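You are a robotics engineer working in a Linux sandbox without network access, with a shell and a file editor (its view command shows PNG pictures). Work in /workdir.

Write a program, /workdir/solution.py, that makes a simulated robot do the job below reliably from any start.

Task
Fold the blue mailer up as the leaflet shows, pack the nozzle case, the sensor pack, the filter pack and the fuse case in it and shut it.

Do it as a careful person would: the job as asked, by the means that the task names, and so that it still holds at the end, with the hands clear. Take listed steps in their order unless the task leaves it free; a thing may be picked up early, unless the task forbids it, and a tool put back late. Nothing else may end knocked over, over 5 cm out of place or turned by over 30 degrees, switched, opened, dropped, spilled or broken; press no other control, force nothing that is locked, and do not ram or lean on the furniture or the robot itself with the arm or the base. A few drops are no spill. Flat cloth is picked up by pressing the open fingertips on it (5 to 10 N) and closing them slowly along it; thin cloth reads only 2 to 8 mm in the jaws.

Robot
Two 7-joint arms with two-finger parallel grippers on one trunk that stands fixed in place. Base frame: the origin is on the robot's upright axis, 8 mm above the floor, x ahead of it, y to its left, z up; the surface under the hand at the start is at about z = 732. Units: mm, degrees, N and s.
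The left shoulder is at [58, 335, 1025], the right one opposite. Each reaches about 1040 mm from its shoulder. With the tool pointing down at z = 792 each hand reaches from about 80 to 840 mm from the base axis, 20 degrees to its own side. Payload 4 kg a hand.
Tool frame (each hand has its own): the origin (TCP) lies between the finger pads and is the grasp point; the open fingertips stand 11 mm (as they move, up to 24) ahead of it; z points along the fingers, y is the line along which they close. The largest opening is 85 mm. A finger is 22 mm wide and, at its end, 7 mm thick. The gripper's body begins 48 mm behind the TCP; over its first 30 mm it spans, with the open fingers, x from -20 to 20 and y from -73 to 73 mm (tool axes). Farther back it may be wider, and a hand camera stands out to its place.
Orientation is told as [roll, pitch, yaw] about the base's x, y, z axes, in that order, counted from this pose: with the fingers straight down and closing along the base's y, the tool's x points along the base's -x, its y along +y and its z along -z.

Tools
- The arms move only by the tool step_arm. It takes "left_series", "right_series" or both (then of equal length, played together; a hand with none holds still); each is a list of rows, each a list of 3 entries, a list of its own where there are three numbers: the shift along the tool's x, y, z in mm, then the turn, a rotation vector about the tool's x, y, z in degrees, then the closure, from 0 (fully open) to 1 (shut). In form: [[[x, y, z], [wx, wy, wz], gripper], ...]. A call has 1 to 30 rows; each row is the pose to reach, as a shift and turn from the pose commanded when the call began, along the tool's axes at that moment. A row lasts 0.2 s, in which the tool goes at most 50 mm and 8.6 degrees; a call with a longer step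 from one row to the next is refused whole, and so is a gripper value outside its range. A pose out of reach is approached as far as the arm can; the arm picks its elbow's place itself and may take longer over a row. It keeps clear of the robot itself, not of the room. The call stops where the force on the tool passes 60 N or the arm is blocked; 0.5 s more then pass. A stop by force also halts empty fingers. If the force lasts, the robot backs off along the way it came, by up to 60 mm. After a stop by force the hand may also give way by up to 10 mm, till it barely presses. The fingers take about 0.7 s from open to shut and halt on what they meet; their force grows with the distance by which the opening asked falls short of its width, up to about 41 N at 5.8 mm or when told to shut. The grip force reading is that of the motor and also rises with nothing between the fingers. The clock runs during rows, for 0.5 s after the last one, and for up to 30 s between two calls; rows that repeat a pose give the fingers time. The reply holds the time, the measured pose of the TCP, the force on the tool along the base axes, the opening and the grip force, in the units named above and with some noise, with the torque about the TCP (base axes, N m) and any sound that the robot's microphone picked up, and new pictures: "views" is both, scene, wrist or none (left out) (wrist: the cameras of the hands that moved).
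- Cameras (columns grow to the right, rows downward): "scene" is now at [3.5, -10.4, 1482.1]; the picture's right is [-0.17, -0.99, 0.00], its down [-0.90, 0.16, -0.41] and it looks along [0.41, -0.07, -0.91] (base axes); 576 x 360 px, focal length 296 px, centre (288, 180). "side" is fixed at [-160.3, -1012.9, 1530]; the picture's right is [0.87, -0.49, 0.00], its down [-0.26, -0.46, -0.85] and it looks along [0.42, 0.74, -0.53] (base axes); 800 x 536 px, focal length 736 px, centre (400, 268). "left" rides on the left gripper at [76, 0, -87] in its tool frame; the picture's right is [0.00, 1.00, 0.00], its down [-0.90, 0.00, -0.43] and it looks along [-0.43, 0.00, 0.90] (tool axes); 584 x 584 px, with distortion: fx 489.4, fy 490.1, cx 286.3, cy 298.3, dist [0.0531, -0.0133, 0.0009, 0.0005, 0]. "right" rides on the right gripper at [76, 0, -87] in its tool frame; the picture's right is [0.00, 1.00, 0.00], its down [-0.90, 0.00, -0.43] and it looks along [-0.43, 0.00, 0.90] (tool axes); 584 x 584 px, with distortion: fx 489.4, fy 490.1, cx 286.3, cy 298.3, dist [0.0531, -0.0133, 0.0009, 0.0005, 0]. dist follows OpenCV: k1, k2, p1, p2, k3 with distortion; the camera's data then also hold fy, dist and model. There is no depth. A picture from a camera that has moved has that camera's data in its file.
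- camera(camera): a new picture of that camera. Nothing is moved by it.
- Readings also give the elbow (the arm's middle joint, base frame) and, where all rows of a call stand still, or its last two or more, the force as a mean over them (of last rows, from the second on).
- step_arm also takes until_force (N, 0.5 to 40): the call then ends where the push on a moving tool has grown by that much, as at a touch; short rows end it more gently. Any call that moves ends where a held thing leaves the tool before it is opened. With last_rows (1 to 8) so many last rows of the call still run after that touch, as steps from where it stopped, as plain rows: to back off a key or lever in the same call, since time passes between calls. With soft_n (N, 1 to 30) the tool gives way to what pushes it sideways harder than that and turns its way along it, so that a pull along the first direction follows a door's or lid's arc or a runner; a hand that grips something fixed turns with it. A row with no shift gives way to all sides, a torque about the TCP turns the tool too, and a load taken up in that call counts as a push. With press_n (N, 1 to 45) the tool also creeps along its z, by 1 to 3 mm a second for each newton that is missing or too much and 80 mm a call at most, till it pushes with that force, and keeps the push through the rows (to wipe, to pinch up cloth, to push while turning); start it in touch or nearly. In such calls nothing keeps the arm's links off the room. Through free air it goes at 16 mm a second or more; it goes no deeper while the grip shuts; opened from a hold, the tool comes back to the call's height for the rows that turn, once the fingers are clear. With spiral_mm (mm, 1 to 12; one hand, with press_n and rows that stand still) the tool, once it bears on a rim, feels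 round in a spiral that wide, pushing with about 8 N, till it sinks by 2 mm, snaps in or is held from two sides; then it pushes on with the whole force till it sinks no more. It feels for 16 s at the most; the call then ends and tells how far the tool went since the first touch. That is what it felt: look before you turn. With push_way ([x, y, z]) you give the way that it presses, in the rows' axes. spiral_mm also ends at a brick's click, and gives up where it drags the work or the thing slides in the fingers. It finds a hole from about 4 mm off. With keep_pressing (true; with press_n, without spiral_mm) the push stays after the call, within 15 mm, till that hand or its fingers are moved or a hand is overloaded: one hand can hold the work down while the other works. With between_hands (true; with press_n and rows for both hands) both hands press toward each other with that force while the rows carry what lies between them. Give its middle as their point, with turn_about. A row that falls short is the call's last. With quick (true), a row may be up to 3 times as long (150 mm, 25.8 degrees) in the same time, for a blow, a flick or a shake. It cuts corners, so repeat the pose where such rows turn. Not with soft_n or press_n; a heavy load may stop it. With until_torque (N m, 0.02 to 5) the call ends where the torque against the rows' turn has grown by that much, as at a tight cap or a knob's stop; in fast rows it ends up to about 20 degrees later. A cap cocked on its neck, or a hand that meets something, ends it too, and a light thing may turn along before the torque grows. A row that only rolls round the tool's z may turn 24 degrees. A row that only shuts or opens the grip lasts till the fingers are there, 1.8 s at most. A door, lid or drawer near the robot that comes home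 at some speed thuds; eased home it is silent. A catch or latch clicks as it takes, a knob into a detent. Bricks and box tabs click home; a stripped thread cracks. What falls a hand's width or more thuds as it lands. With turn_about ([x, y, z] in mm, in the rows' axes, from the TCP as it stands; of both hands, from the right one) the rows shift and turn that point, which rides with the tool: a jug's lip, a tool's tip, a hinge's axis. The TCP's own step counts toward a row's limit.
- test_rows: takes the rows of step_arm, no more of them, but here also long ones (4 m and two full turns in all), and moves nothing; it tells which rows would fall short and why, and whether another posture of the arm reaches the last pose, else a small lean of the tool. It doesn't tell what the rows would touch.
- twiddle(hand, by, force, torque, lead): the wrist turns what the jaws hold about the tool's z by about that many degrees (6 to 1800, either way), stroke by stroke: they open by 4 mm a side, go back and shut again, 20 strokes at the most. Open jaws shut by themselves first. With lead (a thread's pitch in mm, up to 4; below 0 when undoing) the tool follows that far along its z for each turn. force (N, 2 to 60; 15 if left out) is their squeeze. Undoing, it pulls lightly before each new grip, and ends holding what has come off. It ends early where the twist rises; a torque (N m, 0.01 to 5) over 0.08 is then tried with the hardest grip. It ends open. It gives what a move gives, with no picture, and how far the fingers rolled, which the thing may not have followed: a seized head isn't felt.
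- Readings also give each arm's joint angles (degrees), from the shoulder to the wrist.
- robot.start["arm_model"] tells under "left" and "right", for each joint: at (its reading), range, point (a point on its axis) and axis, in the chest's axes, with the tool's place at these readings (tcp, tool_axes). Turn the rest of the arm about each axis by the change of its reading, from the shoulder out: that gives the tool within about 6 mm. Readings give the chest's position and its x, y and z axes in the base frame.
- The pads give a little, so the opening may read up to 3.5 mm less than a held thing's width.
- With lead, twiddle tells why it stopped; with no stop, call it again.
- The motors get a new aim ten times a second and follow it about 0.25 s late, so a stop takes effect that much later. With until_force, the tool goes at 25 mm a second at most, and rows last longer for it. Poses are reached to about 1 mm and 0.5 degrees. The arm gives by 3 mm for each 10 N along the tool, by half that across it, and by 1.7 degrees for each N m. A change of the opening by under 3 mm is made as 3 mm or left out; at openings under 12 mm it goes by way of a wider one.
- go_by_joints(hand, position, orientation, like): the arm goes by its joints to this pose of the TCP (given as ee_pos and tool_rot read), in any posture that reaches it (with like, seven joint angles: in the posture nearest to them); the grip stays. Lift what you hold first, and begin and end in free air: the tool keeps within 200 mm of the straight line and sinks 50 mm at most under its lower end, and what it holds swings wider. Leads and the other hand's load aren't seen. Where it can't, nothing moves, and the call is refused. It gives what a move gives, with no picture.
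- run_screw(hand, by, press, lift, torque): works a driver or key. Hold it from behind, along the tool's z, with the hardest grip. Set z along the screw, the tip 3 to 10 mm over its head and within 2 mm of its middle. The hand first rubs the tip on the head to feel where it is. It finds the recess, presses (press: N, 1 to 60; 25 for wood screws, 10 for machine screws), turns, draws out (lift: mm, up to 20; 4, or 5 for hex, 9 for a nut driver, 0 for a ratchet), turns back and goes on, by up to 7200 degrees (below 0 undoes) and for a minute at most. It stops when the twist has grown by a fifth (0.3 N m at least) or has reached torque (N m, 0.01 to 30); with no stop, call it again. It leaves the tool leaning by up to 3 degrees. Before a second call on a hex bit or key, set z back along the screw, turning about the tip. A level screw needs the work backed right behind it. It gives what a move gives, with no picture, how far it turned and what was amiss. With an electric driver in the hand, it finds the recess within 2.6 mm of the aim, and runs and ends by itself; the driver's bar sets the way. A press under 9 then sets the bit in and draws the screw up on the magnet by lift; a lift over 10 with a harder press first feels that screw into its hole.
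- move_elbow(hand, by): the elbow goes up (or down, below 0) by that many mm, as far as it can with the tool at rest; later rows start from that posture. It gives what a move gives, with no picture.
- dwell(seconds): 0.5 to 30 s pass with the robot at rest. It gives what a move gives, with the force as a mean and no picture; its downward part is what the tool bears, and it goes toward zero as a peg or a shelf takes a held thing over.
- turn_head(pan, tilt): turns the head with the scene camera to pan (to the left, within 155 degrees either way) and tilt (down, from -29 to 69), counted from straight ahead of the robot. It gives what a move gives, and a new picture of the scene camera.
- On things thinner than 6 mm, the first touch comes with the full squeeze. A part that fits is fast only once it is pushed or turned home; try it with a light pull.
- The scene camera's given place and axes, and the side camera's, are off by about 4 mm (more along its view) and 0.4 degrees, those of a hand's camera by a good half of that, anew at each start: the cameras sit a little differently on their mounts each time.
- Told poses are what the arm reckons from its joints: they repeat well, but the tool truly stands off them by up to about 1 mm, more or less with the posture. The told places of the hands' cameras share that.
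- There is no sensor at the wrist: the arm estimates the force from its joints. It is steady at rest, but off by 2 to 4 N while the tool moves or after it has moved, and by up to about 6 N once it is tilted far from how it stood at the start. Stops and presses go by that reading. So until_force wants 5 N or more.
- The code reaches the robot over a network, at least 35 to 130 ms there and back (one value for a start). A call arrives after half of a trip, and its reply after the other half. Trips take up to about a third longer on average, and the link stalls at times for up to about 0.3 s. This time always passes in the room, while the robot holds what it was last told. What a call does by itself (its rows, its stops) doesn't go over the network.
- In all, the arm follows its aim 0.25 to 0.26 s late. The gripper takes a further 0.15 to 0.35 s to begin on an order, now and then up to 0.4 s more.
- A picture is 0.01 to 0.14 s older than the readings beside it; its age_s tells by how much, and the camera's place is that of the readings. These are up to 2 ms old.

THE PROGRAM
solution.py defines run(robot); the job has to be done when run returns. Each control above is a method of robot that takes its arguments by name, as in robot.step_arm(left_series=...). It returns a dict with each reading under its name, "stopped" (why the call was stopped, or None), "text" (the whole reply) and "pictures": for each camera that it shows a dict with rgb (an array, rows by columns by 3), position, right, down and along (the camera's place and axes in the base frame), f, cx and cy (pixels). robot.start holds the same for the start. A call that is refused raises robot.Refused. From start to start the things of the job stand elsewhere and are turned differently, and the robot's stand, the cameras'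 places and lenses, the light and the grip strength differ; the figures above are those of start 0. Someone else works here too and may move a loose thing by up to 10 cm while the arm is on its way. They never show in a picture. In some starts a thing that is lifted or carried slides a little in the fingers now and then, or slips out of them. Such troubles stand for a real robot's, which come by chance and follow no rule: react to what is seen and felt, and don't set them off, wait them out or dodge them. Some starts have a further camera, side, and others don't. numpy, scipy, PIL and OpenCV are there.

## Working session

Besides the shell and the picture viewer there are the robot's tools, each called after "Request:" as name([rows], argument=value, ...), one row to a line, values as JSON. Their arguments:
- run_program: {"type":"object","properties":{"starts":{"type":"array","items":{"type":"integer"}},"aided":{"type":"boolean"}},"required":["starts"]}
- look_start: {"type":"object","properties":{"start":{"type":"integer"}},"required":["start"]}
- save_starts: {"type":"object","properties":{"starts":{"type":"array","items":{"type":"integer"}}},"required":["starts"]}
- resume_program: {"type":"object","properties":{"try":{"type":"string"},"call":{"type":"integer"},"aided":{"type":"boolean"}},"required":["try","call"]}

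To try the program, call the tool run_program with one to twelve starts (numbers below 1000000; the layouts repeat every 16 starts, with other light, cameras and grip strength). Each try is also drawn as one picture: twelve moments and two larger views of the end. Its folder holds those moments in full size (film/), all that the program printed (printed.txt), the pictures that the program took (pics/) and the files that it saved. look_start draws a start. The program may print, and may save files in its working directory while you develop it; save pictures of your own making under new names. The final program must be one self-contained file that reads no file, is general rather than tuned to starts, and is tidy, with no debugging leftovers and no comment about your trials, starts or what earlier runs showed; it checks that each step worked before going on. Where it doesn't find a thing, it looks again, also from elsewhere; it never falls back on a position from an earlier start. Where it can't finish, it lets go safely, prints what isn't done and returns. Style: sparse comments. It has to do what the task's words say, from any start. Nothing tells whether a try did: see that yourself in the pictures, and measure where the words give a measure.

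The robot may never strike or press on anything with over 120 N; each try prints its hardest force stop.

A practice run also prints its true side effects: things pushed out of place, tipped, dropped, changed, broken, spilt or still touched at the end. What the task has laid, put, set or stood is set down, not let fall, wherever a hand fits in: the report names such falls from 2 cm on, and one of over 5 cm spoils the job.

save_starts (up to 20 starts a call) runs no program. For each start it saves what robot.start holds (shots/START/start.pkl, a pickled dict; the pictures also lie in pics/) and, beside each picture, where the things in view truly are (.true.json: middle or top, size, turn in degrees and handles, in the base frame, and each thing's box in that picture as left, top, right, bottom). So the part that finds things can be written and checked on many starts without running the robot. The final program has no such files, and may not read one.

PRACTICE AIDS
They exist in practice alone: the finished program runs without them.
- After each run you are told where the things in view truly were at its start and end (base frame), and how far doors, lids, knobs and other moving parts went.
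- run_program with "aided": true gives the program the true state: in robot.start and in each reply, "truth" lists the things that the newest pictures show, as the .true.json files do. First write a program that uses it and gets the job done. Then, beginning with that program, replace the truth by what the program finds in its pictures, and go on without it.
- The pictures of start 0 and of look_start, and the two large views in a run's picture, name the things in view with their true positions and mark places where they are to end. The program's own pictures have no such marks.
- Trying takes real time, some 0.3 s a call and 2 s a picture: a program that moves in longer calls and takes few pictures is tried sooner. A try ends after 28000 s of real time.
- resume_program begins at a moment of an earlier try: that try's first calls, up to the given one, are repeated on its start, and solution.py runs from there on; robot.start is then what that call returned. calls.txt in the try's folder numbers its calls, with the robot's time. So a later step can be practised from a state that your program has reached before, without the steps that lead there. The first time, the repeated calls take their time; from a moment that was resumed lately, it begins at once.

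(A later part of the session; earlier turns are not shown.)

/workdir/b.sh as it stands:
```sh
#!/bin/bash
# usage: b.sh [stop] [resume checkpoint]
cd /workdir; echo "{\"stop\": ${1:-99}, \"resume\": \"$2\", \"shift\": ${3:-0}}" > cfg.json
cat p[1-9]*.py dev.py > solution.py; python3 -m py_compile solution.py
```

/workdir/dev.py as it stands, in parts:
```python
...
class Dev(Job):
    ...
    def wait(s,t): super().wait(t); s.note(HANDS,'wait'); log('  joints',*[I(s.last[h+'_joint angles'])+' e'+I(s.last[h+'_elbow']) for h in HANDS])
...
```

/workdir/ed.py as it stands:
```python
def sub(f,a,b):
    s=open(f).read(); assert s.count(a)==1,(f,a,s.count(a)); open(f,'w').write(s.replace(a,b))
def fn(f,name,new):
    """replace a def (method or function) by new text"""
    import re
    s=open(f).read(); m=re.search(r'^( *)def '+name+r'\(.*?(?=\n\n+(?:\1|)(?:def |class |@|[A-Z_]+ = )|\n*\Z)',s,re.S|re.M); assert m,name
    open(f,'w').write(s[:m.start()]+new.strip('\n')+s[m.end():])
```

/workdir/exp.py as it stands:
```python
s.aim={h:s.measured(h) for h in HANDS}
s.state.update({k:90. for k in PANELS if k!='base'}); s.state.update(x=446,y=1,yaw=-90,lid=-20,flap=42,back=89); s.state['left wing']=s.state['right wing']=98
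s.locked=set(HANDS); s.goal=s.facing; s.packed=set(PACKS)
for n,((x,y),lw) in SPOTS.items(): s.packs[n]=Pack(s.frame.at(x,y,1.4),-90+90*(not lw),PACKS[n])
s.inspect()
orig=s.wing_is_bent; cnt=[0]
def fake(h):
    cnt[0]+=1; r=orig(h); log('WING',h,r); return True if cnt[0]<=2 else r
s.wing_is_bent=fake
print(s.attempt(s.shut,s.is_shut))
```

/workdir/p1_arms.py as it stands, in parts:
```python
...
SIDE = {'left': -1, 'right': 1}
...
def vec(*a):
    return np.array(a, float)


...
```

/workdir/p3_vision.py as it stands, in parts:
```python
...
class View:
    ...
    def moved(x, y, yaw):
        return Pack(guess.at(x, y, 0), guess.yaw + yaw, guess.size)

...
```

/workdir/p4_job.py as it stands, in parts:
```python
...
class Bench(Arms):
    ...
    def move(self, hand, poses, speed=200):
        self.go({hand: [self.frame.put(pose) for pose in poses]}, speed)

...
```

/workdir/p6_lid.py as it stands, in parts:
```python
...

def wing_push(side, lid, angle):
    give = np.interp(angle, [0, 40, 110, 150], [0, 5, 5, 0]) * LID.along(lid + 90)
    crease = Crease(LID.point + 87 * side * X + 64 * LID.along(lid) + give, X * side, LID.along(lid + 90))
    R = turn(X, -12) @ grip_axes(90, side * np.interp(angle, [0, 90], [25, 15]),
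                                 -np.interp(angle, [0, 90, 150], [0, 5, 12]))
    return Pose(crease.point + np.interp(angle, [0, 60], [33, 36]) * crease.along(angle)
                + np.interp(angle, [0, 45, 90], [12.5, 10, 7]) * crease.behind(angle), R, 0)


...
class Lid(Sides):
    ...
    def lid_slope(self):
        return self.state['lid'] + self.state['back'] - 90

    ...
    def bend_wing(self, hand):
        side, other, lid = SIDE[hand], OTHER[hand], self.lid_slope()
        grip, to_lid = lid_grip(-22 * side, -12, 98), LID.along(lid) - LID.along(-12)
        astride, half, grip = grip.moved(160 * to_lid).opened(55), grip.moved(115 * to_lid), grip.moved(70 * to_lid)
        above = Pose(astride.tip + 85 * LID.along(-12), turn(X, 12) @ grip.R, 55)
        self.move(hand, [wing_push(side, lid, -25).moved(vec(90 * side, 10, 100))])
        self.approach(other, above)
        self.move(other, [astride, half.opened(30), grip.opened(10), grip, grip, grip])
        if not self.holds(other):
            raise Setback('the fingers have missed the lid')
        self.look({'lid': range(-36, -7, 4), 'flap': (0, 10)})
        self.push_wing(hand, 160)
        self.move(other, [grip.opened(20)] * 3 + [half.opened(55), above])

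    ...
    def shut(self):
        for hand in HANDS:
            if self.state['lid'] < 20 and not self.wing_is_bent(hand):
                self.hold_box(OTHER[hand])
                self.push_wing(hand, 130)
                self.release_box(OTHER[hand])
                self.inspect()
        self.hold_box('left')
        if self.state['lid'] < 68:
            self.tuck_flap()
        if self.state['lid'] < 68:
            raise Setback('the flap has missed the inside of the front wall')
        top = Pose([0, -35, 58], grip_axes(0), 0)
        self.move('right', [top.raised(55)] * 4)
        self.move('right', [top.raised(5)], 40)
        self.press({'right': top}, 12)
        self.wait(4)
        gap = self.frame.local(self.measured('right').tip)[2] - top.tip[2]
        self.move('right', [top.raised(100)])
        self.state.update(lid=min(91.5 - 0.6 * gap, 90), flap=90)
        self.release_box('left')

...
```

```bash
cd /workdir && grep -v "joints\|~~.*\(case\|pack\)" runs/089_start107/log.txt | sed 's/ \(Lbe\|Lfe\|Li\|Lo\|Lt\|Rfe\|Rbe\|Ri\|Ro\|Rt\|front\)=[-0-9/]*//g' | cut -c1-200 | sed -n 15,70p; sed -i 's/^orig=.*/orig=s.wing_is_bent; cnt=[2]/' exp.py; mv exp.py keep/exp_jam.py
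```

```text
57 t772 tuck_flap:6 |r 0.1,56.8,160.1 w70.4 F-1,0,0 M-0,-0 y1 Lw=99 lid=-13 Rw=77 flap=40
58 t774 tuck_flap:9 |r 1.8,-31.1,151.4 w71.3 F0,8,7 M1,-1 y-0 Lw=99 lid=29 Rw=77 flap=40
59 t778 tuck_flap:11 |r 0.3,71.0,223.7 w70.4 F-1,1,-1 M1,-1 y-0 back=90 Lw=99 lid=-4 flap=40
!! Setback: a wing has caught on a side wall
60 t779 withdraw:10 |r 0.8,71.1,230.8 w70.4 F-2,2,-2 M1,-1 y-0 back=90 Lw=99 lid=-4 flap=40
61 t782 withdraw:10 |l -125.9,-3.8,160.4 w78.1 F-1,1,0 M1,-1 y-0 Lw=99 lid=-4 Rw=77 flap=40
62 t784 stand_by:2 |l -160.4,-8.5,228.5 w82.7 F-0,2,-0 |r 159.8,-11.4,229.6 w85.0 F-1,1,1 M1,-1 y-0 Lw=99 lid=-4 Rw=77 flap=40
  LOOK 65 448.0,-1.4,731.5 -90.4 err -0.5,1.0,0.1 0.4 mis 0.069,0.091,0.105 back=89/90 lid=-3/-4 flap=45/40 Lw=101/99 Rw=82/77 0.8s
66 t786 stand_by:2 |l -159.0,-10.7,229.0 w82.7 F-1,1,1 |r 160.8,-9.2,229.4 w85.0 F-3,2,2 M-0,1 y0 Lw=99 lid=-4 Rw=77 flap=40
  LOOK 69 448.1,-1.0,731.5 -90.4 err -0.0,0.9,0.1 0.4 mis 0.072,0.093,0.105 back=90/90 lid=-4/-4 flap=46/40 Lw=102/99 Rw=79/77 0.8s
WING left True
70 t788 stand_by:2 |l -158.8,-10.6,228.9 w82.7 F-1,2,1 |r 161.1,-9.2,229.5 w85.0 F-3,2,2 M-0,1 y0 Lw=99 lid=-4 Rw=77 flap=40
  LOOK 73 448.1,-1.0,731.5 -90.4 err -0.0,0.9,0.1 0.4 mis 0.073,0.092,0.103 back=90/90 lid=-4/-4 flap=46/40 Lw=102/99 Rw=79/77 0.8s
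WING right False
74 t790 approach:2 |l -103.2,-5.0,138.2 w60.1 F-2,2,-1 M-0,1 y0 Lw=99 lid=-4 Rw=77 flap=40
  LOOK 78 448.3,-1.2,731.5 -90.4 err -0.2,0.7,0.1 0.4 mis 0.071,0.052,0.106 back=90/90 lid=-4/-4 flap=46/40 Lw=102/99 Rw=79/77 0.5s
79 t792 press:2 |l -103.3,-5.4,62.7 w60.1 F-1,1,-0 M-0,1 y0 back=90 Lw=99 lid=-4 Rw=77
80 t793 press:6 |l -101.8,-4.0,56.9 w62.0 F-2,-1,26 M-0,1 y0 back=90 Lw=99 lid=-4 Rw=77
81 t794 press:6 |l -101.9,-3.5,56.5 w61.6 F-4,-3,36 M-0,1 y0 back=90 Lw=99 lid=-4 Rw=77
  LOOK 84 448.4,-1.6,731.5 -90.8 err -0.6,0.6,0.1 0.8 mis 0.071,0.019,0.105 back=90/90 lid=-3/-4 flap=46/40 Lw=102/99 Rw=79/77 0.7s
85 t799 push_wing:3 |r 112.0,84.8,120.6 w0.0 F1,-0,2 M-1,1 y1 Lw=99 lid=-4 Rw=77
    ~~ 86 blue mailer 449,-1,733 -> 450,0,750 tilt 10
86 t802 push_wing:4 |r 73.1,27.7,128.5 w0.0 F10,-1,8 M-2,2 y1 TILT10 Lw=99 Rw=94
87 t806 wait |l -111.0,-3.7,55.8 w62.5 F-16,-5,32 |r 73.3,27.3,128.4 w0.0 F10,-0,8 M-1,3 y2 TILT10 Lw=99 Rw=94
    ~~ 88 blue mailer 451,-1,750 -> 452,-3,733 tilt 0
88 t809 push_wing:6 |r 188.8,37.4,222.5 w0.0 F-2,-0,1 M1,4 y2 back=90 Lw=99 lid=-3 flap=50
89 t810 release_box:2 |l -101.7,-3.0,126.6 w61.6 F-0,3,-0 M1,4 y2 back=90 Lw=99 lid=-3 flap=50
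90 t814 stand_by:2 |l -159.3,-11.9,229.4 w85.0 F-2,2,0 |r 160.7,-8.1,229.0 w85.0 F-1,0,1 M1,4 y2 Lw=99 lid=-3 Rw=94 flap=50
  LOOK 93 451.1,-2.9,731.5 -89.2 err 0.1,0.9,0.1 0.2 mis 0.104,0.095,0.098 back=90/90 lid=-3/-3 flap=47/50 Lw=102/99 Rw=88/94 0.6s
94 t816 approach:2 |l -103.3,-5.4,137.9 w60.5 F-0,2,-1 M0,1 y0 Lw=99 lid=-3 Rw=94 flap=50
  LOOK 98 451.3,-2.8,731.5 -89.3 err 0.2,0.7,0.1 0.3 mis 0.098,0.060,0.098 back=90/90 lid=-3/-3 flap=47/50 Lw=102/99 Rw=88/94 0.7s
99 t819 press:2 |l -102.6,-6.1,63.1 w60.5 F-1,2,-1 M0,1 y0 back=90 Lw=99 lid=-3 Rw=94
100 t820 press:6 |l -103.3,-4.5,55.9 w54.3 F-4,-2,23 M0,1 y0 back=90 Lw=99 lid=-2 Rw=94
101 t822 press:6 |l -103.0,-4.1,55.2 w62.0 F-8,-2,34 M0,1 y0 back=90 Lw=99 lid=-2 Rw=94
  LOOK 104 451.7,-3.1,731.5 -89.5 err -0.1,0.3,0.1 0.5 mis 0.099,0.020,0.099 back=90/90 lid=-2/-2 flap=46/50 Lw=102/99 Rw=88/94 0.7s
105 t825 tuck_flap:6 |r -0.3,39.5,164.9 w70.0 F-0,0,1 M-0,0 y1 Lw=99 lid=-2 Rw=94 flap=50
106 t827 tuck_flap:9 |r -0.2,-38.7,145.3 w70.4 F-2,2,-0 M-0,0 y1 Lw=99 lid=36 Rw=94 flap=50
107 t828 tuck_flap:9 |r -0.4,-46.7,138.4 w70.4 F-1,3,2 M-0,0 y1 Lw=99 lid=42 Rw=94 flap=50
108 t828 tuck_flap:9 |r -0.4,-53.4,131.5 w70.4 F-1,2,2 M-0,0 y1 Lw=99 lid=48 Rw=94 flap=50
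109 t830 tuck_flap:13 |r -0.4,-40.2,128.2 w42.0 F-2,-1,2 M-0,0 y1 Lw=99 lid=48 Rw=94 flap=50
110 t834 tuck_flap:16 |r 0.2,-53.1,66.2 w64.5 F-1,4,3 M-0,0 y1 Lw=99 lid=84 Rw=94 flap=95
111 t837 wait |l -103.2,-4.8,55.2 w62.0 F-7,-2,33 |r -0.1,-53.3,66.2 w64.5 F0,4,3 M-0,0 y1 Lw=99 lid=84 Rw=94 flap=95
112 t838 tuck_flap:18 |r -0.7,-53.4,115.8 w64.5 F-1,2,-2 M-0,0 y1 Lw=99 lid=84 flap=95
  LOOK 115 452.1,-3.3,731.5 -89.7 err -0.3,-0.1,0.1 0.7 mis 0.004,0.001,0.001 back=91/91 lid=84/84 flap=99/95 Lw=102/99 Rw=88/94 0.4s
116 t840 shut:13 |r 0.1,-35.7,113.3 w0.0 F-1,0,1 M-0,-0 y1 back=91 Lw=99 lid=84 Rw=94 flap=95
117 t842 shut:14 |r -0.3,-35.9,64.3 w0.0 F-1,1,3 M-0,-0 y1 back=91 Lw=99 lid=86 Rw=94 flap=93
118 t843 press:2 |r -0.2,-35.6,64.2 w0.0 F-1,1,3 M-0,-0 y1 back=91 Lw=99 lid=86 Rw=94 flap=93
119 t844 press:6 |r -0.3,-35.6,56.4 w0.0 F-1,1,8 M-0,-0 y1 back=91 Lw=99 lid=91 Rw=94 flap=88
120 t844 press:6 |r -0.3,-35.5,56.2 w0.0 F1,-1,15 M-0,-0 y1 back=91 Lw=99 lid=92 Rw=94 flap=88
121 t849 wait |l -103.2,-5.4,55.2 w62.0 F-7,-2,33 |r -0.3,-35.4,56.2 w0.0 F1,-1,15 M-0,-0 y1 back=91 Lw=99 lid=92 Rw=94 flap=88
122 t850 shut:18 |r -0.2,-35.6,158.9 w0.0 F-3,0,-1 M-0,-0 y1 back=91 Lw=99 lid=92 Rw=94 flap=88
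123 t852 release_box:2 |l -103.2,-5.5,125.1 w61.6 F-2,3,0 M-0,-0 y1 back=91 Lw=99 lid=92 Rw=94 flap=88
124 t854 stand_by:2 |l -160.5,-8.7,230.0 w85.0 F-1,3,1 |r 160.4,-11.1,229.5 w85.0 F-2,0,-0 M-0,-0 y1 Lw=99 lid=92 Rw=94 flap=88
  LOOK 127 451.6,-3.4,731.5 -89.4 err -0.4,0.4,0.1 0.4 mis 0.003,0.001,0.001 back=91/91 lid=90/92 flap=90/88 Lw=102/99 Rw=88/94 0.4s
!! True
```

```bash
cd /workdir && cat > /tmp/e.py <<'EOF'
import sys; sys.path.insert(0,'/workdir')
from ed import *
sub('p6_lid.py','def wing_push(side, lid, angle):','def wing_push(side, lid, angle, lean=15):')
sub('p6_lid.py','[0, 90], [25, 15]','[0, 90], [25, lean]')
fn('p6_lid.py','push_wing','''
    def push_wing(self, hand, fold, lean):
        side = SIDE[hand]
        push = partial(wing_push, side, self.lid_slope(), lean=lean)
        self.move(hand, [push(-25).moved(vec(90 * side, 10, 100)), push(-25).moved(50 * side * X), push(-25)])
        self.move(hand, [push(a) for a in range(-20, fold + 1, 15)], 80)
        self.wait(3)
        self.move(hand, [push(a) for a in range(fold - 10, 44, -15)] + [push(45).moved(vec(70 * side, 0, 100))])
        self.state[hand + ' wing'] = 88
''')
sub('p6_lid.py','self.push_wing(hand, 160)','self.push_wing(hand, 160, 15)')
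sub('p6_lid.py','self.push_wing(hand, 130)','self.push_wing(hand, 115, 45)')
EOF
python3 /tmp/e.py && python3 lint.py | grep -v "unused local"; cp keep/exp_jam.py exp.py; ./b.sh 99 runs/086_start107/cp1.pkl
```

```text
unused globals set()
undefined self. set()
unused attrs set()
long 0 lines 1615
```

Request:
resume_program(try="081_start107", call=491, aided=true)

```text
start 107: the program ran to its end; ended at 828 s after 66 calls; force stops 0; side effects: none; picture: runs/090_start107/film.png
truly, at the start (base frame, mm): blue mailer middle [450.0, -12.0, 733.0], turned -85.0 degrees; nozzle case middle [554.0, 310.0, 740.0], turned 117.0 degrees; blue mailer inside top [454.0, -12.0, 735.0], turned -85.0 degrees; sensor pack middle [669.0, 152.0, 740.0], turned 82.0 degrees; filter pack middle [373.0, -278.0, 740.0], turned 125.0 degrees; fuse case middle [466.0, -384.0, 740.0], turned 49.0 degrees; blue mailer right inner wall middle [466.0, -202.0, 733.0], turned to 0.0 degrees (shut 90.0, open 0.0); blue mailer right wall top middle [464.0, -171.0, 733.0], turned to 0.0 degrees (shut 90.0, open 0.0); blue mailer right outer wall middle [461.0, -139.0, 733.0], turned to -0.0 degrees (shut 90.0, open 0.0); blue mailer right back ear middle [544.0, -124.0, 733.0], turned to 0.0 degrees (shut 90.0, open 0.0); blue mailer right front ear middle [377.0, -139.0, 733.0], turned to -0.0 degrees (shut 90.0, open 0.0); blue mailer left inner wall middle [433.0, 177.0, 733.0], turned to 0.0 degrees (shut 90.0, open 0.0); blue mailer left wall top middle [436.0, 146.0, 733.0], turned to 0.0 degrees (shut 90.0, open 0.0); blue mailer left back ear middle [522.0, 114.0, 733.0], turned to 0.0 degrees (shut 90.0, open 0.0); blue mailer right lid wing middle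 [628.0, -105.0, 733.0], turned to 0.0 degrees (shut 90.0, open 0.0); blue mailer left outer wall middle [438.0, 114.0, 733.0], turned to -0.0 degrees (shut 90.0, open 0.0)
truly, at the end (base frame, mm): blue mailer middle [451.0, 0.0, 733.0], turned -89.0 degrees; nozzle case middle [454.0, 58.0, 743.0], turned 0.0 degrees; blue mailer inside top [455.0, 0.0, 735.0], turned -89.0 degrees; filter pack middle [473.0, -4.0, 743.0], turned -89.0 degrees; fuse case middle [432.0, -5.0, 743.0], turned -90.0 degrees; blue mailer right wall top middle [452.0, -96.0, 790.0], turned to 92.7 degrees (shut 90.0, open 0.0); blue mailer left wall top middle [450.0, 95.0, 790.0], turned to 91.6 degrees (shut 90.0, open 0.0); blue mailer right lid wing middle [452.0, -85.0, 767.0], turned to 96.5 degrees (shut 90.0, open 0.0); blue mailer right outer wall middle [452.0, -99.0, 762.0], turned to 89.5 degrees (shut 90.0, open 0.0); blue mailer left lid wing middle [451.0, 84.0, 767.0], turned to 98.7 degrees (shut 90.0, open 0.0); blue mailer left outer wall middle [450.0, 98.0, 762.0], turned to 89.5 degrees (shut 90.0, open 0.0); blue mailer right inner wall middle [452.0, -92.0, 762.0], turned to 86.6 degrees (shut 90.0, open 0.0); blue mailer left inner wall middle [450.0, 91.0, 762.0], turned to 87.7 degrees (shut 90.0, open 0.0); blue mailer lid middle [451.0, 0.0, 788.0], turned to 91.5 degrees (shut 90.0, open 0.0); blue mailer front wall middle [394.0, -1.0, 761.0], turned to 89.4 degrees (shut 90.0, open 0.0); blue mailer tuck flap middle [397.0, -1.0, 760.0], turned to 88.0 degrees (shut 90.0, open 0.0)
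truly, parts that move: blue mailer right inner wall turns from 90 (shut) to 0 (open) degrees: 0 at the start, 0 to 86.6 on the way, 86.6 at the end; blue mailer right wall top turns from 90 (shut) to 0 (open) degrees: 0 at the start, 0 to 92.7 on the way, 92.7 at the end; blue mailer right outer wall turns from 90 (shut) to 0 (open) degrees: -0 at the start, -0 to 89.5 on the way, 89.5 at the end; blue mailer right back ear turns from 90 (shut) to 0 (open) degrees: 0 at the start, 0 to 89.5 on the way, 89.5 at the end; blue mailer right front ear turns from 90 (shut) to 0 (open) degrees: -0 at the start, -0 to 89.5 on the way, 89.5 at the end; blue mailer left inner wall turns from 90 (shut) to 0 (open) degrees: 0 at the start, 0 to 87.7 on the way, 87.7 at the end; blue mailer left wall top turns from 90 (shut) to 0 (open) degrees: 0 at the start, 0 to 91.6 on the way, 91.6 at the end; blue mailer left back ear turns from 90 (shut) to 0 (open) degrees: 0 at the start, 0 to 90.1 on the way, 90.1 at the end
True
```

```bash
cd /workdir && grep -v "joints\|~~.*\(case\|pack\)" runs/090_start107/log.txt | sed 's/ \(Lbe\|Lfe\|Li\|Lo\|Lt\|Rfe\|Rbe\|Ri\|Ro\|Rt\|front\)=[-0-9/]*//g' | cut -c1-200 | grep -v "press:\|approach\|stand_by" | sed -n 3,40p
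```

```text
WING left True
  LOOK 45 449.8,0.1,731.5 -89.4 err 0.1,0.2,0.1 0.4 mis 0.069,0.080,0.089 back=89/-0 lid=-13/-13 flap=45/40 Lw=102/99 Rw=80/77 0.6s
WING right False
  LOOK 50 450.1,-0.0,731.5 -89.5 err -0.0,-0.1,0.1 0.5 mis 0.068,0.057,0.091 back=89/-0 lid=-13/-13 flap=45/40 Lw=102/99 Rw=80/77 0.5s
  LOOK 56 449.9,-0.2,731.5 -89.6 err -0.2,0.1,0.1 0.6 mis 0.074,0.021,0.092 back=89/89 lid=-12/-13 flap=45/40 Lw=102/99 Rw=80/77 0.5s
57 t774 push_wing:3 |r 112.1,95.5,114.2 w0.0 F0,-1,1 M-0,0 y1 Lw=99 lid=-13 Rw=77
58 t777 push_wing:4 |r 78.0,33.3,129.9 w0.0 F1,-1,2 M-0,0 y1 Lw=99 lid=-12 Rw=115 flap=40
59 t781 wait |l -101.9,-4.0,56.5 w61.6 F-3,-3,34 |r 78.1,32.9,130.2 w0.0 F1,-1,1 M-0,0 y1 Lw=99 lid=-12 Rw=114 flap=40
60 t783 push_wing:6 |r 189.0,49.3,226.1 w0.0 F-1,-1,-1 M-0,0 y1 back=89 Lw=99 lid=-12 Rw=97
61 t785 release_box:2 |l -101.9,-4.1,126.2 w62.0 F-2,1,-1 M-0,1 y1 back=89 Lw=99 lid=-12 flap=40
  LOOK 65 449.9,-0.2,731.5 -89.5 err -0.1,1.1,0.1 0.5 mis 0.090,0.081,0.085 back=89/89 lid=-12/-12 flap=45/40 Lw=102/99 Rw=88/97 0.6s
  LOOK 70 450.2,-0.2,731.5 -89.6 err -0.2,0.8,0.1 0.6 mis 0.089,0.058,0.083 back=89/89 lid=-12/-12 flap=45/40 Lw=102/99 Rw=88/97 0.5s
  LOOK 76 450.3,-0.3,731.5 -89.7 err -0.3,0.7,0.1 0.7 mis 0.091,0.024,0.084 back=89/89 lid=-11/-12 flap=44/40 Lw=102/99 Rw=88/97 0.6s
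77 t799 tuck_flap:6 |r -0.2,55.7,161.4 w70.0 F-0,-0,1 M-0,1 y1 Lw=99 lid=-12 Rw=97 flap=40
78 t801 tuck_flap:9 |r -0.1,-35.3,147.4 w70.0 F-1,4,1 M-0,1 y1 Lw=99 lid=34 Rw=97 flap=40
79 t802 tuck_flap:9 |r -0.2,-44.6,140.0 w70.4 F-1,3,2 M-0,1 y1 Lw=99 lid=40 Rw=97 flap=40
80 t802 tuck_flap:9 |r -0.4,-52.8,131.3 w70.0 F-1,1,3 M-0,1 y1 Lw=99 lid=48 Rw=97 flap=40
81 t804 tuck_flap:13 |r -0.1,-39.7,128.4 w42.0 F-2,-0,4 M-0,1 y1 Lw=99 lid=48 Rw=97 flap=40
82 t808 tuck_flap:16 |r -0.2,-52.0,66.8 w64.5 F-1,3,3 M-0,1 y1 Lw=99 lid=83 Rw=97 flap=96
83 t811 wait |l -102.6,-3.9,56.1 w62.0 F-3,-3,34 |r -0.2,-52.7,66.6 w64.5 F-2,4,3 M-0,1 y1 Lw=99 lid=84 Rw=97 flap=96
84 t812 tuck_flap:18 |r -0.1,-53.4,115.3 w64.0 F-0,1,-1 M-0,1 y1 Lw=99 lid=84 flap=96
  LOOK 87 450.5,-0.5,731.5 -89.8 err -0.5,0.5,0.1 0.8 mis 0.004,0.000,0.001 back=91/91 lid=83/84 flap=99/96 Lw=102/99 Rw=88/97 0.4s
88 t814 shut:13 |r -0.2,-35.4,113.6 w0.0 F-1,1,0 M-0,1 y1 back=91 Lw=99 lid=84 Rw=96 flap=96
89 t816 shut:14 |r -0.5,-35.3,63.9 w0.0 F-1,3,3 M-0,1 y1 back=91 Lw=99 lid=86 Rw=96 flap=93
93 t823 wait |l -102.7,-4.1,56.1 w62.0 F-3,-2,33 |r -0.5,-35.3,56.0 w0.0 F3,-1,14 M-0,1 y1 back=91 Lw=99 lid=92 Rw=96 flap=88
94 t824 shut:18 |r -0.3,-35.2,159.3 w0.0 F-1,0,-1 M-0,1 y1 back=91 Lw=99 lid=92 Rw=96 flap=88
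95 t826 release_box:2 |l -103.2,-3.9,126.6 w62.5 F-1,1,-1 M-0,1 y1 back=91 Lw=99 lid=92 Rw=96 flap=88
  LOOK 99 450.3,-0.3,731.5 -89.5 err -0.3,0.7,0.1 0.5 mis 0.004,0.001,0.001 back=91/91 lid=90/92 flap=90/88 Lw=102/99 Rw=88/96 0.3s
!! True
```

```bash
cd /workdir && rm exp.py; grep -n "wing'\] >" keep/solution_081.py; for d in runs/07[3-9]* runs/06[3-9]*; do [ -f $d/log.txt ] && { echo -n "$d: "; grep -B3 "CHECKPOINT \(8\|9\|14\) " $d/log.txt | grep LOOK | grep -o "[LR]w=[0-9/-]*" | tr '\n' ' '; echo; }; done
```

```text
1386:        return self.state[hand + ' wing'] > 86
runs/073_start0: Lw=91/85 Lw=91/85 Rw=92/89 Lw=91/85 Rw=92/89 
runs/073_start1: Lw=95/88 Lw=95/88 Rw=86/83 Lw=95/88 Rw=86/83 
runs/073_start10: Lw=93/88 Lw=93/88 Rw=92/90 Lw=93/88 Rw=92/90 
runs/073_start11: Lw=91/85 Lw=91/85 Rw=91/87 Lw=91/85 Rw=91/87 
runs/073_start14: 
runs/073_start2: Lw=88/83 Lw=88/83 Rw=91/90 Lw=88/83 Rw=91/89 
runs/073_start4: Lw=87/82 Lw=87/82 Rw=94/88 Lw=87/82 Rw=94/87 
runs/073_start5: Lw=92/86 Lw=92/86 Rw=94/88 Lw=92/86 Rw=94/88 
runs/073_start6: Lw=90/85 Lw=90/85 Rw=93/88 Lw=90/85 Rw=93/88 
runs/073_start7: Lw=96/87 Lw=96/87 Rw=85/83 Lw=96/87 Rw=85/83 
runs/073_start8: Lw=93/83 Lw=93/83 Rw=92/89 Lw=93/83 Rw=92/89 
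runs/073_start9: Lw=95/86 Lw=95/86 Rw=91/88 Lw=95/86 Rw=91/87 
runs/074_start1: Lw=97/89 Lw=97/89 Rw=99/95 Lw=97/89 Rw=99/95 
runs/074_start12: Lw=99/94 Lw=99/94 Rw=97/95 Lw=99/94 Rw=97/95 
runs/074_start13: Lw=101/94 Lw=101/94 Rw=96/96 Lw=101/93 Rw=96/96 
runs/074_start14: Lw=101/96 Lw=101/96 Rw=100/97 Lw=101/96 Rw=100/97 
runs/074_start15: Lw=98/88 Lw=98/88 Rw=93/90 Lw=98/88 Rw=93/90 
runs/074_start3: Lw=98/92 Lw=98/92 Rw=99/96 Lw=98/92 Rw=99/96 
runs/074_start4: Lw=98/92 Lw=98/92 Rw=96/92 Lw=98/92 Rw=96/92 
runs/074_start9: Lw=100/93 Lw=100/93 Rw=96/93 Lw=100/93 Rw=96/93 
runs/075_start9: 
runs/076_start3: 
runs/077_start3: 
runs/078_start3: 
runs/079_start3: 
runs/063_start0: 
runs/063_start1: 
runs/063_start12: Lw=89/86 Lw=89/86 Rw=89/86 Lw=89/86 Rw=89/85 
runs/063_start2: Lw=92/86 Lw=92/86 Rw=91/89 
runs/064_start0: 
runs/065_start0: 
runs/066_start0: 
runs/067_start0: 
runs/068_start0: 
runs/069_start0: 
```

```bash
cd /workdir && python3 lint.py | grep -v "unused local"; cat p[1-9]*.py > solution.py && python3 -m py_compile solution.py && cp solution.py keep/solution_091.py && grep -c "truth\|open(" solution.py
```

```text
unused globals set()
undefined self. set()
unused attrs set()
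long 0 lines 1615
0
```

Request:
run_program(starts=[108,109,110,111,112,113,114,115,116,117,121,123])

```text
start 108: the program ran to its end; ended at 774 s after 501 calls; force stops 0; side effects: none; picture: runs/091_start108/film.png
truly, at the start (base frame, mm): blue mailer middle [523.0, 98.0, 734.0], turned 107.0 degrees; nozzle case middle [352.0, 352.0, 741.0], turned 169.0 degrees; blue mailer inside top [520.0, 96.0, 736.0], turned 107.0 degrees; sensor pack middle [491.0, 456.0, 741.0], turned 135.0 degrees; filter pack middle [368.0, -182.0, 741.0], turned -10.0 degrees; fuse case middle [450.0, -196.0, 741.0], turned -168.0 degrees; blue mailer right inner wall middle [469.0, 280.0, 734.0], turned to 0.0 degrees (shut 90.0, open 0.0); blue mailer right wall top middle [478.0, 250.0, 734.0], turned to 0.0 degrees (shut 90.0, open 0.0); blue mailer right front ear middle [569.0, 236.0, 734.0], turned to -0.0 degrees (shut 90.0, open 0.0); blue mailer left inner wall middle [578.0, -85.0, 734.0], turned to 0.0 degrees (shut 90.0, open 0.0); blue mailer right outer wall middle [487.0, 219.0, 734.0], turned to -0.0 degrees (shut 90.0, open 0.0); blue mailer left wall top middle [569.0, -55.0, 734.0], turned to 0.0 degrees (shut 90.0, open 0.0); blue mailer left back ear middle [477.0, -41.0, 734.0], turned to 0.0 degrees (shut 90.0, open 0.0); blue mailer left outer wall middle [560.0, -24.0, 734.0], turned to -0.0 degrees (shut 90.0, open 0.0); blue mailer left lid wing middle [392.0, -54.0, 734.0], turned to 0.0 degrees (shut 90.0, open 0.0); blue mailer right back ear middle [409.0, 188.0, 734.0], turned to 0.0 degrees (shut 90.0, open 0.0)
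truly, at the end (base frame, mm): blue mailer middle [447.0, -8.0, 734.0], turned -89.0 degrees; nozzle case middle [447.0, 50.0, 744.0], turned 1.0 degrees; blue mailer inside top [451.0, -7.0, 736.0], turned -89.0 degrees; sensor pack middle [447.0, -71.0, 744.0], turned 0.0 degrees; filter pack middle [473.0, -12.0, 744.0], turned 91.0 degrees; fuse case middle [430.0, -13.0, 744.0], turned -89.0 degrees; blue mailer left wall top middle [445.0, 88.0, 791.0], turned to 91.4 degrees (shut 90.0, open 0.0); blue mailer right wall top middle [449.0, -103.0, 791.0], turned to 92.8 degrees (shut 90.0, open 0.0); blue mailer left lid wing middle [446.0, 79.0, 768.0], turned to 92.2 degrees (shut 90.0, open 0.0); blue mailer left outer wall middle [445.0, 91.0, 763.0], turned to 89.5 degrees (shut 90.0, open 0.0); blue mailer right lid wing middle [450.0, -93.0, 768.0], turned to 93.1 degrees (shut 90.0, open 0.0); blue mailer right outer wall middle [449.0, -106.0, 763.0], turned to 89.5 degrees (shut 90.0, open 0.0); blue mailer left inner wall middle [445.0, 84.0, 763.0], turned to 87.9 degrees (shut 90.0, open 0.0); blue mailer left front ear middle [413.0, 87.0, 762.0], turned to 89.5 degrees (shut 90.0, open 0.0); blue mailer right inner wall middle [449.0, -99.0, 763.0], turned to 86.5 degrees (shut 90.0, open 0.0); blue mailer right front ear middle [417.0, -103.0, 762.0], turned to 89.5 degrees (shut 90.0, open 0.0)
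truly, parts that move: blue mailer right inner wall turns from 90 (shut) to 0 (open) degrees: 0 at the start, 0 to 103.1 on the way, 86.5 at the end; blue mailer right wall top turns from 90 (shut) to 0 (open) degrees: 0 at the start, 0 to 99.2 on the way, 92.8 at the end; blue mailer right front ear turns from 90 (shut) to 0 (open) degrees: -0 at the start, -22.3 to 160.3 on the way, 89.5 at the end; blue mailer left inner wall turns from 90 (shut) to 0 (open) degrees: 0 at the start, 0 to 104.3 on the way, 87.9 at the end; blue mailer right outer wall turns from 90 (shut) to 0 (open) degrees: -0 at the start, -0 to 90.5 on the way, 89.5 at the end; blue mailer left wall top turns from 90 (shut) to 0 (open) degrees: 0 at the start, 0 to 98.8 on the way, 91.4 at the end; blue mailer left back ear turns from 90 (shut) to 0 (open) degrees: 0 at the start, -49.6 to 159.6 on the way, 89.5 at the end; blue mailer left outer wall turns from 90 (shut) to 0 (open) degrees: -0 at the start, -0 to 90.5 on the way, 89.5 at the end
The mailer is folded, packed and shut.

start 109: the program ran to its end; ended at 733 s after 486 calls; force stops 0; side effects: none; picture: runs/091_start109/film.png
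truly, at the start (base frame, mm): blue mailer middle [507.0, 91.0, 738.0], turned -179.0 degrees; nozzle case middle [687.0, 251.0, 745.0], turned -117.0 degrees; blue mailer inside top [507.0, 87.0, 740.0], turned -179.0 degrees; sensor pack middle [491.0, 280.0, 745.0], turned -47.0 degrees; filter pack middle [645.0, -293.0, 745.0], turned -80.0 degrees; fuse case middle [362.0, -270.0, 745.0], turned 20.0 degrees; blue mailer tuck flap middle [512.0, -157.0, 738.0], turned to -0.0 degrees (shut 90.0, open 0.0); blue mailer lid middle [510.0, -77.0, 738.0], turned to -0.0 degrees (shut 90.0, open 0.0); blue mailer left lid wing middle [618.0, -76.0, 738.0], turned to 0.0 degrees (shut 90.0, open 0.0); blue mailer right lid wing middle [402.0, -80.0, 738.0], turned to 0.0 degrees (shut 90.0, open 0.0); blue mailer back wall middle [508.0, 6.0, 738.0], turned to -0.0 degrees (shut 90.0, open 0.0); blue mailer left back ear middle [628.0, 10.0, 738.0], turned to 0.0 degrees (shut 90.0, open 0.0); blue mailer right back ear middle [389.0, 5.0, 738.0], turned to 0.0 degrees (shut 90.0, open 0.0); blue mailer front wall middle [505.0, 176.0, 738.0], turned to 0.0 degrees (shut 90.0, open 0.0); blue mailer right front ear middle [385.0, 173.0, 738.0], turned to -0.0 degrees (shut 90.0, open 0.0); blue mailer left outer wall middle [634.0, 94.0, 738.0], turned to -0.0 degrees (shut 90.0, open 0.0)
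truly, at the end (base frame, mm): blue mailer middle [434.0, -4.0, 738.0], turned -90.0 degrees; nozzle case middle [437.0, 53.0, 748.0], turned -179.0 degrees; blue mailer inside top [438.0, -4.0, 740.0], turned -90.0 degrees; sensor pack middle [435.0, -65.0, 748.0], turned 178.0 degrees; filter pack middle [459.0, -8.0, 748.0], turned 90.0 degrees; fuse case middle [417.0, -8.0, 748.0], turned 90.0 degrees; blue mailer left wall top middle [435.0, 91.0, 795.0], turned to 91.1 degrees (shut 90.0, open 0.0); blue mailer right wall top middle [434.0, -100.0, 795.0], turned to 92.9 degrees (shut 90.0, open 0.0); blue mailer left lid wing middle [435.0, 82.0, 772.0], turned to 91.3 degrees (shut 90.0, open 0.0); blue mailer right lid wing middle [434.0, -90.0, 772.0], turned to 93.1 degrees (shut 90.0, open 0.0); blue mailer left outer wall middle [435.0, 94.0, 767.0], turned to 89.5 degrees (shut 90.0, open 0.0); blue mailer right outer wall middle [434.0, -103.0, 767.0], turned to 89.5 degrees (shut 90.0, open 0.0); blue mailer left inner wall middle [435.0, 87.0, 767.0], turned to 88.2 degrees (shut 90.0, open 0.0); blue mailer right inner wall middle [434.0, -96.0, 767.0], turned to 86.4 degrees (shut 90.0, open 0.0); blue mailer left front ear middle [403.0, 91.0, 766.0], turned to 89.5 degrees (shut 90.0, open 0.0); blue mailer right front ear middle [402.0, -99.0, 766.0], turned to 89.5 degrees (shut 90.0, open 0.0)
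truly, parts that move: blue mailer tuck flap turns from 90 (shut) to 0 (open) degrees: -0 at the start, -0 to 95.9 on the way, 88 at the end; blue mailer lid turns from 90 (shut) to 0 (open) degrees: -0 at the start, -69 to 91.5 on the way, 91.5 at the end; blue mailer left lid wing turns from 90 (shut) to 0 (open) degrees: 0 at the start, 0 to 160 on the way, 91.3 at the end; blue mailer right lid wing turns from 90 (shut) to 0 (open) degrees: 0 at the start, 0 to 163.2 on the way, 93.1 at the end; blue mailer back wall turns from 90 (shut) to 0 (open) degrees: -0 at the start, -0 to 157.7 on the way, 90.9 at the end; blue mailer left back ear turns from 90 (shut) to 0 (open) degrees: 0 at the start, -69 to 160.3 on the way, 89.5 at the end; blue mailer right back ear turns from 90 (shut) to 0 (open) degrees: 0 at the start, -67.2 to 159.9 on the way, 89.5 at the end; blue mailer front wall turns from 90 (shut) to 0 (open) degrees: 0 at the start, 0 to 143.4 on the way, 89.4 at the end
Setback: stopped in row 7 (left hand): the held thing left the tool; the commanded pose is now the measured one
The mailer is folded, packed and shut.

start 110: the program ran to its end; ended at 735 s after 494 calls; force stops 0; side effects: none; picture: runs/091_start110/film.png
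truly, at the start (base frame, mm): blue mailer middle [544.0, 34.0, 748.0], turned -101.0 degrees; nozzle case middle [778.0, 274.0, 754.0], turned -15.0 degrees; blue mailer inside top [548.0, 34.0, 749.0], turned -101.0 degrees; sensor pack middle [649.0, 326.0, 755.0], turned -52.0 degrees; filter pack middle [415.0, -312.0, 754.0], turned 150.0 degrees; fuse case middle [515.0, -245.0, 754.0], turned -119.0 degrees; blue mailer left front ear middle [485.0, 168.0, 748.0], turned to -0.0 degrees (shut 90.0, open 0.0); blue mailer left outer wall middle [568.0, 159.0, 748.0], turned to -0.0 degrees (shut 90.0, open 0.0); blue mailer left wall top middle [574.0, 190.0, 748.0], turned to 0.0 degrees (shut 90.0, open 0.0); blue mailer left inner wall middle [580.0, 221.0, 748.0], turned to 0.0 degrees (shut 90.0, open 0.0); blue mailer right inner wall middle [509.0, -152.0, 748.0], turned to 0.0 degrees (shut 90.0, open 0.0); blue mailer right wall top middle [514.0, -122.0, 748.0], turned to 0.0 degrees (shut 90.0, open 0.0); blue mailer right outer wall middle [520.0, -90.0, 748.0], turned to -0.0 degrees (shut 90.0, open 0.0); blue mailer front wall middle [461.0, 50.0, 748.0], turned to 0.0 degrees (shut 90.0, open 0.0); blue mailer left back ear middle [649.0, 136.0, 748.0], turned to 0.0 degrees (shut 90.0, open 0.0); blue mailer right back ear middle [604.0, -99.0, 748.0], turned to 0.0 degrees (shut 90.0, open 0.0)
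truly, at the end (base frame, mm): blue mailer middle [462.0, 1.0, 748.0], turned -90.0 degrees; nozzle case middle [465.0, 59.0, 757.0], turned -180.0 degrees; blue mailer inside top [466.0, 1.0, 749.0], turned -90.0 degrees; sensor pack middle [461.0, -61.0, 758.0], turned 179.0 degrees; filter pack middle [486.0, -3.0, 757.0], turned -90.0 degrees; fuse case middle [445.0, -2.0, 757.0], turned 89.0 degrees; blue mailer right wall top middle [461.0, -94.0, 805.0], turned to 93.1 degrees (shut 90.0, open 0.0); blue mailer left wall top middle [462.0, 96.0, 805.0], turned to 92.0 degrees (shut 90.0, open 0.0); blue mailer left lid wing middle [463.0, 87.0, 782.0], turned to 92.2 degrees (shut 90.0, open 0.0); blue mailer right lid wing middle [461.0, -83.0, 782.0], turned to 98.5 degrees (shut 90.0, open 0.0); blue mailer right outer wall middle [461.0, -98.0, 777.0], turned to 89.5 degrees (shut 90.0, open 0.0); blue mailer left outer wall middle [462.0, 99.0, 777.0], turned to 89.5 degrees (shut 90.0, open 0.0); blue mailer left inner wall middle [462.0, 92.0, 777.0], turned to 87.2 degrees (shut 90.0, open 0.0); blue mailer right inner wall middle [461.0, -91.0, 777.0], turned to 86.2 degrees (shut 90.0, open 0.0); blue mailer left front ear middle [430.0, 96.0, 775.0], turned to 89.5 degrees (shut 90.0, open 0.0); blue mailer right front ear middle [429.0, -94.0, 775.0], turned to 89.5 degrees (shut 90.0, open 0.0)
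truly, parts that move: blue mailer left front ear turns from 90 (shut) to 0 (open) degrees: -0 at the start, -20.8 to 160.2 on the way, 89.5 at the end; blue mailer left outer wall turns from 90 (shut) to 0 (open) degrees: -0 at the start, -0 to 90.5 on the way, 89.5 at the end; blue mailer left wall top turns from 90 (shut) to 0 (open) degrees: 0 at the start, 0 to 97.9 on the way, 92 at the end; blue mailer left inner wall turns from 90 (shut) to 0 (open) degrees: 0 at the start, 0 to 101 on the way, 87.2 at the end; blue mailer right inner wall turns from 90 (shut) to 0 (open) degrees: 0 at the start, 0 to 102.4 on the way, 86.2 at the end; blue mailer right wall top turns from 90 (shut) to 0 (open) degrees: 0 at the start, 0 to 99 on the way, 93.1 at the end; blue mailer right outer wall turns from 90 (shut) to 0 (open) degrees: -0 at the start, -0 to 90.5 on the way, 89.5 at the end; blue mailer front wall turns from 90 (shut) to 0 (open) degrees: 0 at the start, 0 to 143.8 on the way, 89.4 at the end
The mailer is folded, packed and shut.

start 111: the program ran to its end; ended at 750 s after 469 calls; force stops 0; side effects: none; picture: runs/091_start111/film.png
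truly, at the start (base frame, mm): blue mailer middle [530.0, -27.0, 744.0], turned -130.0 degrees; nozzle case middle [427.0, 334.0, 750.0], turned -32.0 degrees; blue mailer inside top [533.0, -30.0, 745.0], turned -130.0 degrees; sensor pack middle [428.0, 240.0, 751.0], turned -134.0 degrees; filter pack middle [462.0, -331.0, 750.0], turned 120.0 degrees; fuse case middle [665.0, -325.0, 750.0], turned -69.0 degrees; blue mailer right lid wing middle [589.0, -219.0, 744.0], turned to 0.0 degrees (shut 90.0, open 0.0); blue mailer right back ear middle [516.0, -172.0, 744.0], turned to 0.0 degrees (shut 90.0, open 0.0); blue mailer left front ear middle [544.0, 118.0, 744.0], turned to -0.0 degrees (shut 90.0, open 0.0); blue mailer right inner wall middle [406.0, -172.0, 744.0], turned to 0.0 degrees (shut 90.0, open 0.0); blue mailer right wall top middle [427.0, -148.0, 744.0], turned to 0.0 degrees (shut 90.0, open 0.0); blue mailer right outer wall middle [447.0, -124.0, 744.0], turned to -0.0 degrees (shut 90.0, open 0.0); blue mailer lid middle [658.0, -136.0, 744.0], turned to -0.0 degrees (shut 90.0, open 0.0); blue mailer left wall top middle [633.0, 94.0, 744.0], turned to 0.0 degrees (shut 90.0, open 0.0); blue mailer left inner wall middle [653.0, 118.0, 744.0], turned to 0.0 degrees (shut 90.0, open 0.0); blue mailer left outer wall middle [612.0, 70.0, 744.0], turned to -0.0 degrees (shut 90.0, open 0.0)
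truly, at the end (base frame, mm): blue mailer middle [461.0, -2.0, 744.0], turned -91.0 degrees; nozzle case middle [464.0, 56.0, 753.0], turned 180.0 degrees; blue mailer inside top [465.0, -2.0, 745.0], turned -91.0 degrees; sensor pack middle [461.0, -65.0, 754.0], turned 179.0 degrees; filter pack middle [486.0, -7.0, 753.0], turned -91.0 degrees; fuse case middle [444.0, -6.0, 753.0], turned 89.0 degrees; blue mailer left wall top middle [462.0, 93.0, 801.0], turned to 88.9 degrees (shut 90.0, open 0.0); blue mailer right wall top middle [459.0, -97.0, 800.0], turned to 93.6 degrees (shut 90.0, open 0.0); blue mailer left lid wing middle [463.0, 85.0, 777.0], turned to 91.3 degrees (shut 90.0, open 0.0); blue mailer left outer wall middle [463.0, 97.0, 772.0], turned to 89.5 degrees (shut 90.0, open 0.0); blue mailer right lid wing middle [460.0, -87.0, 778.0], turned to 95.7 degrees (shut 90.0, open 0.0); blue mailer left inner wall middle [462.0, 89.0, 773.0], turned to 90.4 degrees (shut 90.0, open 0.0); blue mailer right outer wall middle [459.0, -100.0, 772.0], turned to 89.5 degrees (shut 90.0, open 0.0); blue mailer left front ear middle [431.0, 94.0, 771.0], turned to 89.6 degrees (shut 90.0, open 0.0); blue mailer right inner wall middle [459.0, -93.0, 772.0], turned to 85.7 degrees (shut 90.0, open 0.0); blue mailer right front ear middle [427.0, -96.0, 771.0], turned to 89.5 degrees (shut 90.0, open 0.0)
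truly, parts that move: blue mailer right lid wing turns from 90 (shut) to 0 (open) degrees: 0 at the start, 0 to 167.9 on the way, 95.7 at the end; blue mailer right back ear turns from 90 (shut) to 0 (open) degrees: 0 at the start, -36.6 to 159.6 on the way, 89.5 at the end; blue mailer left front ear turns from 90 (shut) to 0 (open) degrees: -0 at the start, -22.2 to 160.1 on the way, 89.6 at the end; blue mailer right inner wall turns from 90 (shut) to 0 (open) degrees: 0 at the start, 0 to 101.8 on the way, 85.7 at the end; blue mailer right wall top turns from 90 (shut) to 0 (open) degrees: 0 at the start, 0 to 99 on the way, 93.6 at the end; blue mailer right outer wall turns from 90 (shut) to 0 (open) degrees: -0 at the start, -0 to 90.5 on the way, 89.5 at the end; blue mailer lid turns from 90 (shut) to 0 (open) degrees: -0 at the start, -58.8 to 91.5 on the way, 91.5 at the end; blue mailer left wall top turns from 90 (shut) to 0 (open) degrees: 0 at the start, 0 to 91.5 on the way, 88.9 at the end
Setback: stopped in row 5 (left hand): the held thing left the tool; the commanded pose is now the measured one
The mailer is folded, packed and shut.

start 112: the program ran to its end; ended at 771 s after 511 calls; force stops 0; side effects: none; picture: runs/091_start112/film.png
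truly, at the start (base frame, mm): blue mailer middle [467.0, 47.0, 733.0], turned 112.0 degrees; nozzle case middle [592.0, 216.0, 740.0], turned -11.0 degrees; blue mailer inside top [463.0, 45.0, 735.0], turned 112.0 degrees; sensor pack middle [393.0, 386.0, 740.0], turned 128.0 degrees; filter pack middle [273.0, -236.0, 740.0], turned 61.0 degrees; fuse case middle [281.0, -355.0, 740.0], turned 57.0 degrees; blue mailer left back ear middle [435.0, -96.0, 733.0], turned to 0.0 degrees (shut 90.0, open 0.0); blue mailer left lid wing middle [352.0, -117.0, 733.0], turned to 0.0 degrees (shut 90.0, open 0.0); blue mailer left wall top middle [528.0, -100.0, 733.0], turned to 0.0 degrees (shut 90.0, open 0.0); blue mailer left outer wall middle [515.0, -70.0, 733.0], turned to -0.0 degrees (shut 90.0, open 0.0); blue mailer left inner wall middle [540.0, -129.0, 733.0], turned to 0.0 degrees (shut 90.0, open 0.0); blue mailer right outer wall middle [418.0, 164.0, 733.0], turned to -0.0 degrees (shut 90.0, open 0.0); blue mailer right wall top middle [406.0, 194.0, 733.0], turned to 0.0 degrees (shut 90.0, open 0.0); blue mailer right inner wall middle [394.0, 223.0, 733.0], turned to 0.0 degrees (shut 90.0, open 0.0); blue mailer right front ear middle [499.0, 190.0, 733.0], turned to -0.0 degrees (shut 90.0, open 0.0); blue mailer right back ear middle [344.0, 126.0, 733.0], turned to 0.0 degrees (shut 90.0, open 0.0)
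truly, at the end (base frame, mm): blue mailer middle [435.0, -2.0, 733.0], turned -90.0 degrees; nozzle case middle [437.0, 55.0, 743.0], turned -179.0 degrees; blue mailer inside top [439.0, -2.0, 735.0], turned -90.0 degrees; sensor pack middle [436.0, -65.0, 743.0], turned -1.0 degrees; filter pack middle [460.0, -7.0, 743.0], turned -90.0 degrees; fuse case middle [417.0, -7.0, 743.0], turned -89.0 degrees; blue mailer left wall top middle [435.0, 93.0, 790.0], turned to 91.8 degrees (shut 90.0, open 0.0); blue mailer right wall top middle [435.0, -97.0, 790.0], turned to 92.7 degrees (shut 90.0, open 0.0); blue mailer left lid wing middle [435.0, 84.0, 767.0], turned to 91.8 degrees (shut 90.0, open 0.0); blue mailer left outer wall middle [435.0, 96.0, 762.0], turned to 89.5 degrees (shut 90.0, open 0.0); blue mailer right lid wing middle [435.0, -88.0, 767.0], turned to 93.6 degrees (shut 90.0, open 0.0); blue mailer right outer wall middle [435.0, -101.0, 762.0], turned to 89.5 degrees (shut 90.0, open 0.0); blue mailer left inner wall middle [435.0, 89.0, 762.0], turned to 87.4 degrees (shut 90.0, open 0.0); blue mailer right inner wall middle [435.0, -94.0, 762.0], turned to 86.6 degrees (shut 90.0, open 0.0); blue mailer left front ear middle [403.0, 93.0, 761.0], turned to 89.5 degrees (shut 90.0, open 0.0); blue mailer right front ear middle [403.0, -97.0, 761.0], turned to 89.5 degrees (shut 90.0, open 0.0)
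truly, parts that move: blue mailer left back ear turns from 90 (shut) to 0 (open) degrees: 0 at the start, -50.3 to 158.5 on the way, 89.5 at the end; blue mailer left lid wing turns from 90 (shut) to 0 (open) degrees: 0 at the start, 0 to 162 on the way, 91.8 at the end; blue mailer left wall top turns from 90 (shut) to 0 (open) degrees: 0 at the start, 0 to 99.2 on the way, 91.8 at the end; blue mailer left outer wall turns from 90 (shut) to 0 (open) degrees: -0 at the start, -0 to 90.4 on the way, 89.5 at the end; blue mailer left inner wall turns from 90 (shut) to 0 (open) degrees: 0 at the start, 0 to 105.5 on the way, 87.4 at the end; blue mailer right outer wall turns from 90 (shut) to 0 (open) degrees: -0 at the start, -0 to 90.4 on the way, 89.5 at the end; blue mailer right wall top turns from 90 (shut) to 0 (open) degrees: 0 at the start, 0 to 99.4 on the way, 92.7 at the end; blue mailer right inner wall turns from 90 (shut) to 0 (open) degrees: 0 at the start, 0 to 109.5 on the way, 86.6 at the end
Setback: stopped in row 8 (left hand): the held thing left the tool; the commanded pose is now the measured one
Setback: stopped in row 8 (left hand): the held thing left the tool; the commanded pose is now the measured one
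Setback: stopped in row 16 (right hand): the held thing left the tool; the commanded pose is now the measured one
The mailer is folded, packed and shut.

start 113: the program ran to its end; ended at 725 s after 482 calls; force stops 0; side effects: none; picture: runs/091_start113/film.png
truly, at the start (base frame, mm): blue mailer middle [376.0, -106.0, 743.0], turned -56.0 degrees; nozzle case middle [346.0, 289.0, 749.0], turned -134.0 degrees; blue mailer inside top [380.0, -104.0, 744.0], turned -56.0 degrees; sensor pack middle [596.0, 182.0, 750.0], turned -180.0 degrees; filter pack middle [285.0, -460.0, 749.0], turned 57.0 degrees; fuse case middle [288.0, -335.0, 749.0], turned 86.0 degrees; blue mailer left lid wing middle [457.0, 78.0, 743.0], turned to 0.0 degrees (shut 90.0, open 0.0); blue mailer tuck flap middle [582.0, 33.0, 743.0], turned to -0.0 degrees (shut 90.0, open 0.0); blue mailer lid middle [516.0, -12.0, 743.0], turned to -0.0 degrees (shut 90.0, open 0.0); blue mailer left back ear middle [379.0, 40.0, 743.0], turned to 0.0 degrees (shut 90.0, open 0.0); blue mailer back wall middle [447.0, -58.0, 743.0], turned to -0.0 degrees (shut 90.0, open 0.0); blue mailer right inner wall middle [483.0, -264.0, 743.0], turned to 0.0 degrees (shut 90.0, open 0.0); blue mailer right wall top middle [465.0, -238.0, 743.0], turned to 0.0 degrees (shut 90.0, open 0.0); blue mailer right front ear middle [374.0, -252.0, 743.0], turned to -0.0 degrees (shut 90.0, open 0.0); blue mailer right outer wall middle [447.0, -211.0, 743.0], turned to -0.0 degrees (shut 90.0, open 0.0); blue mailer right lid wing middle [577.0, -101.0, 743.0], turned to 0.0 degrees (shut 90.0, open 0.0)
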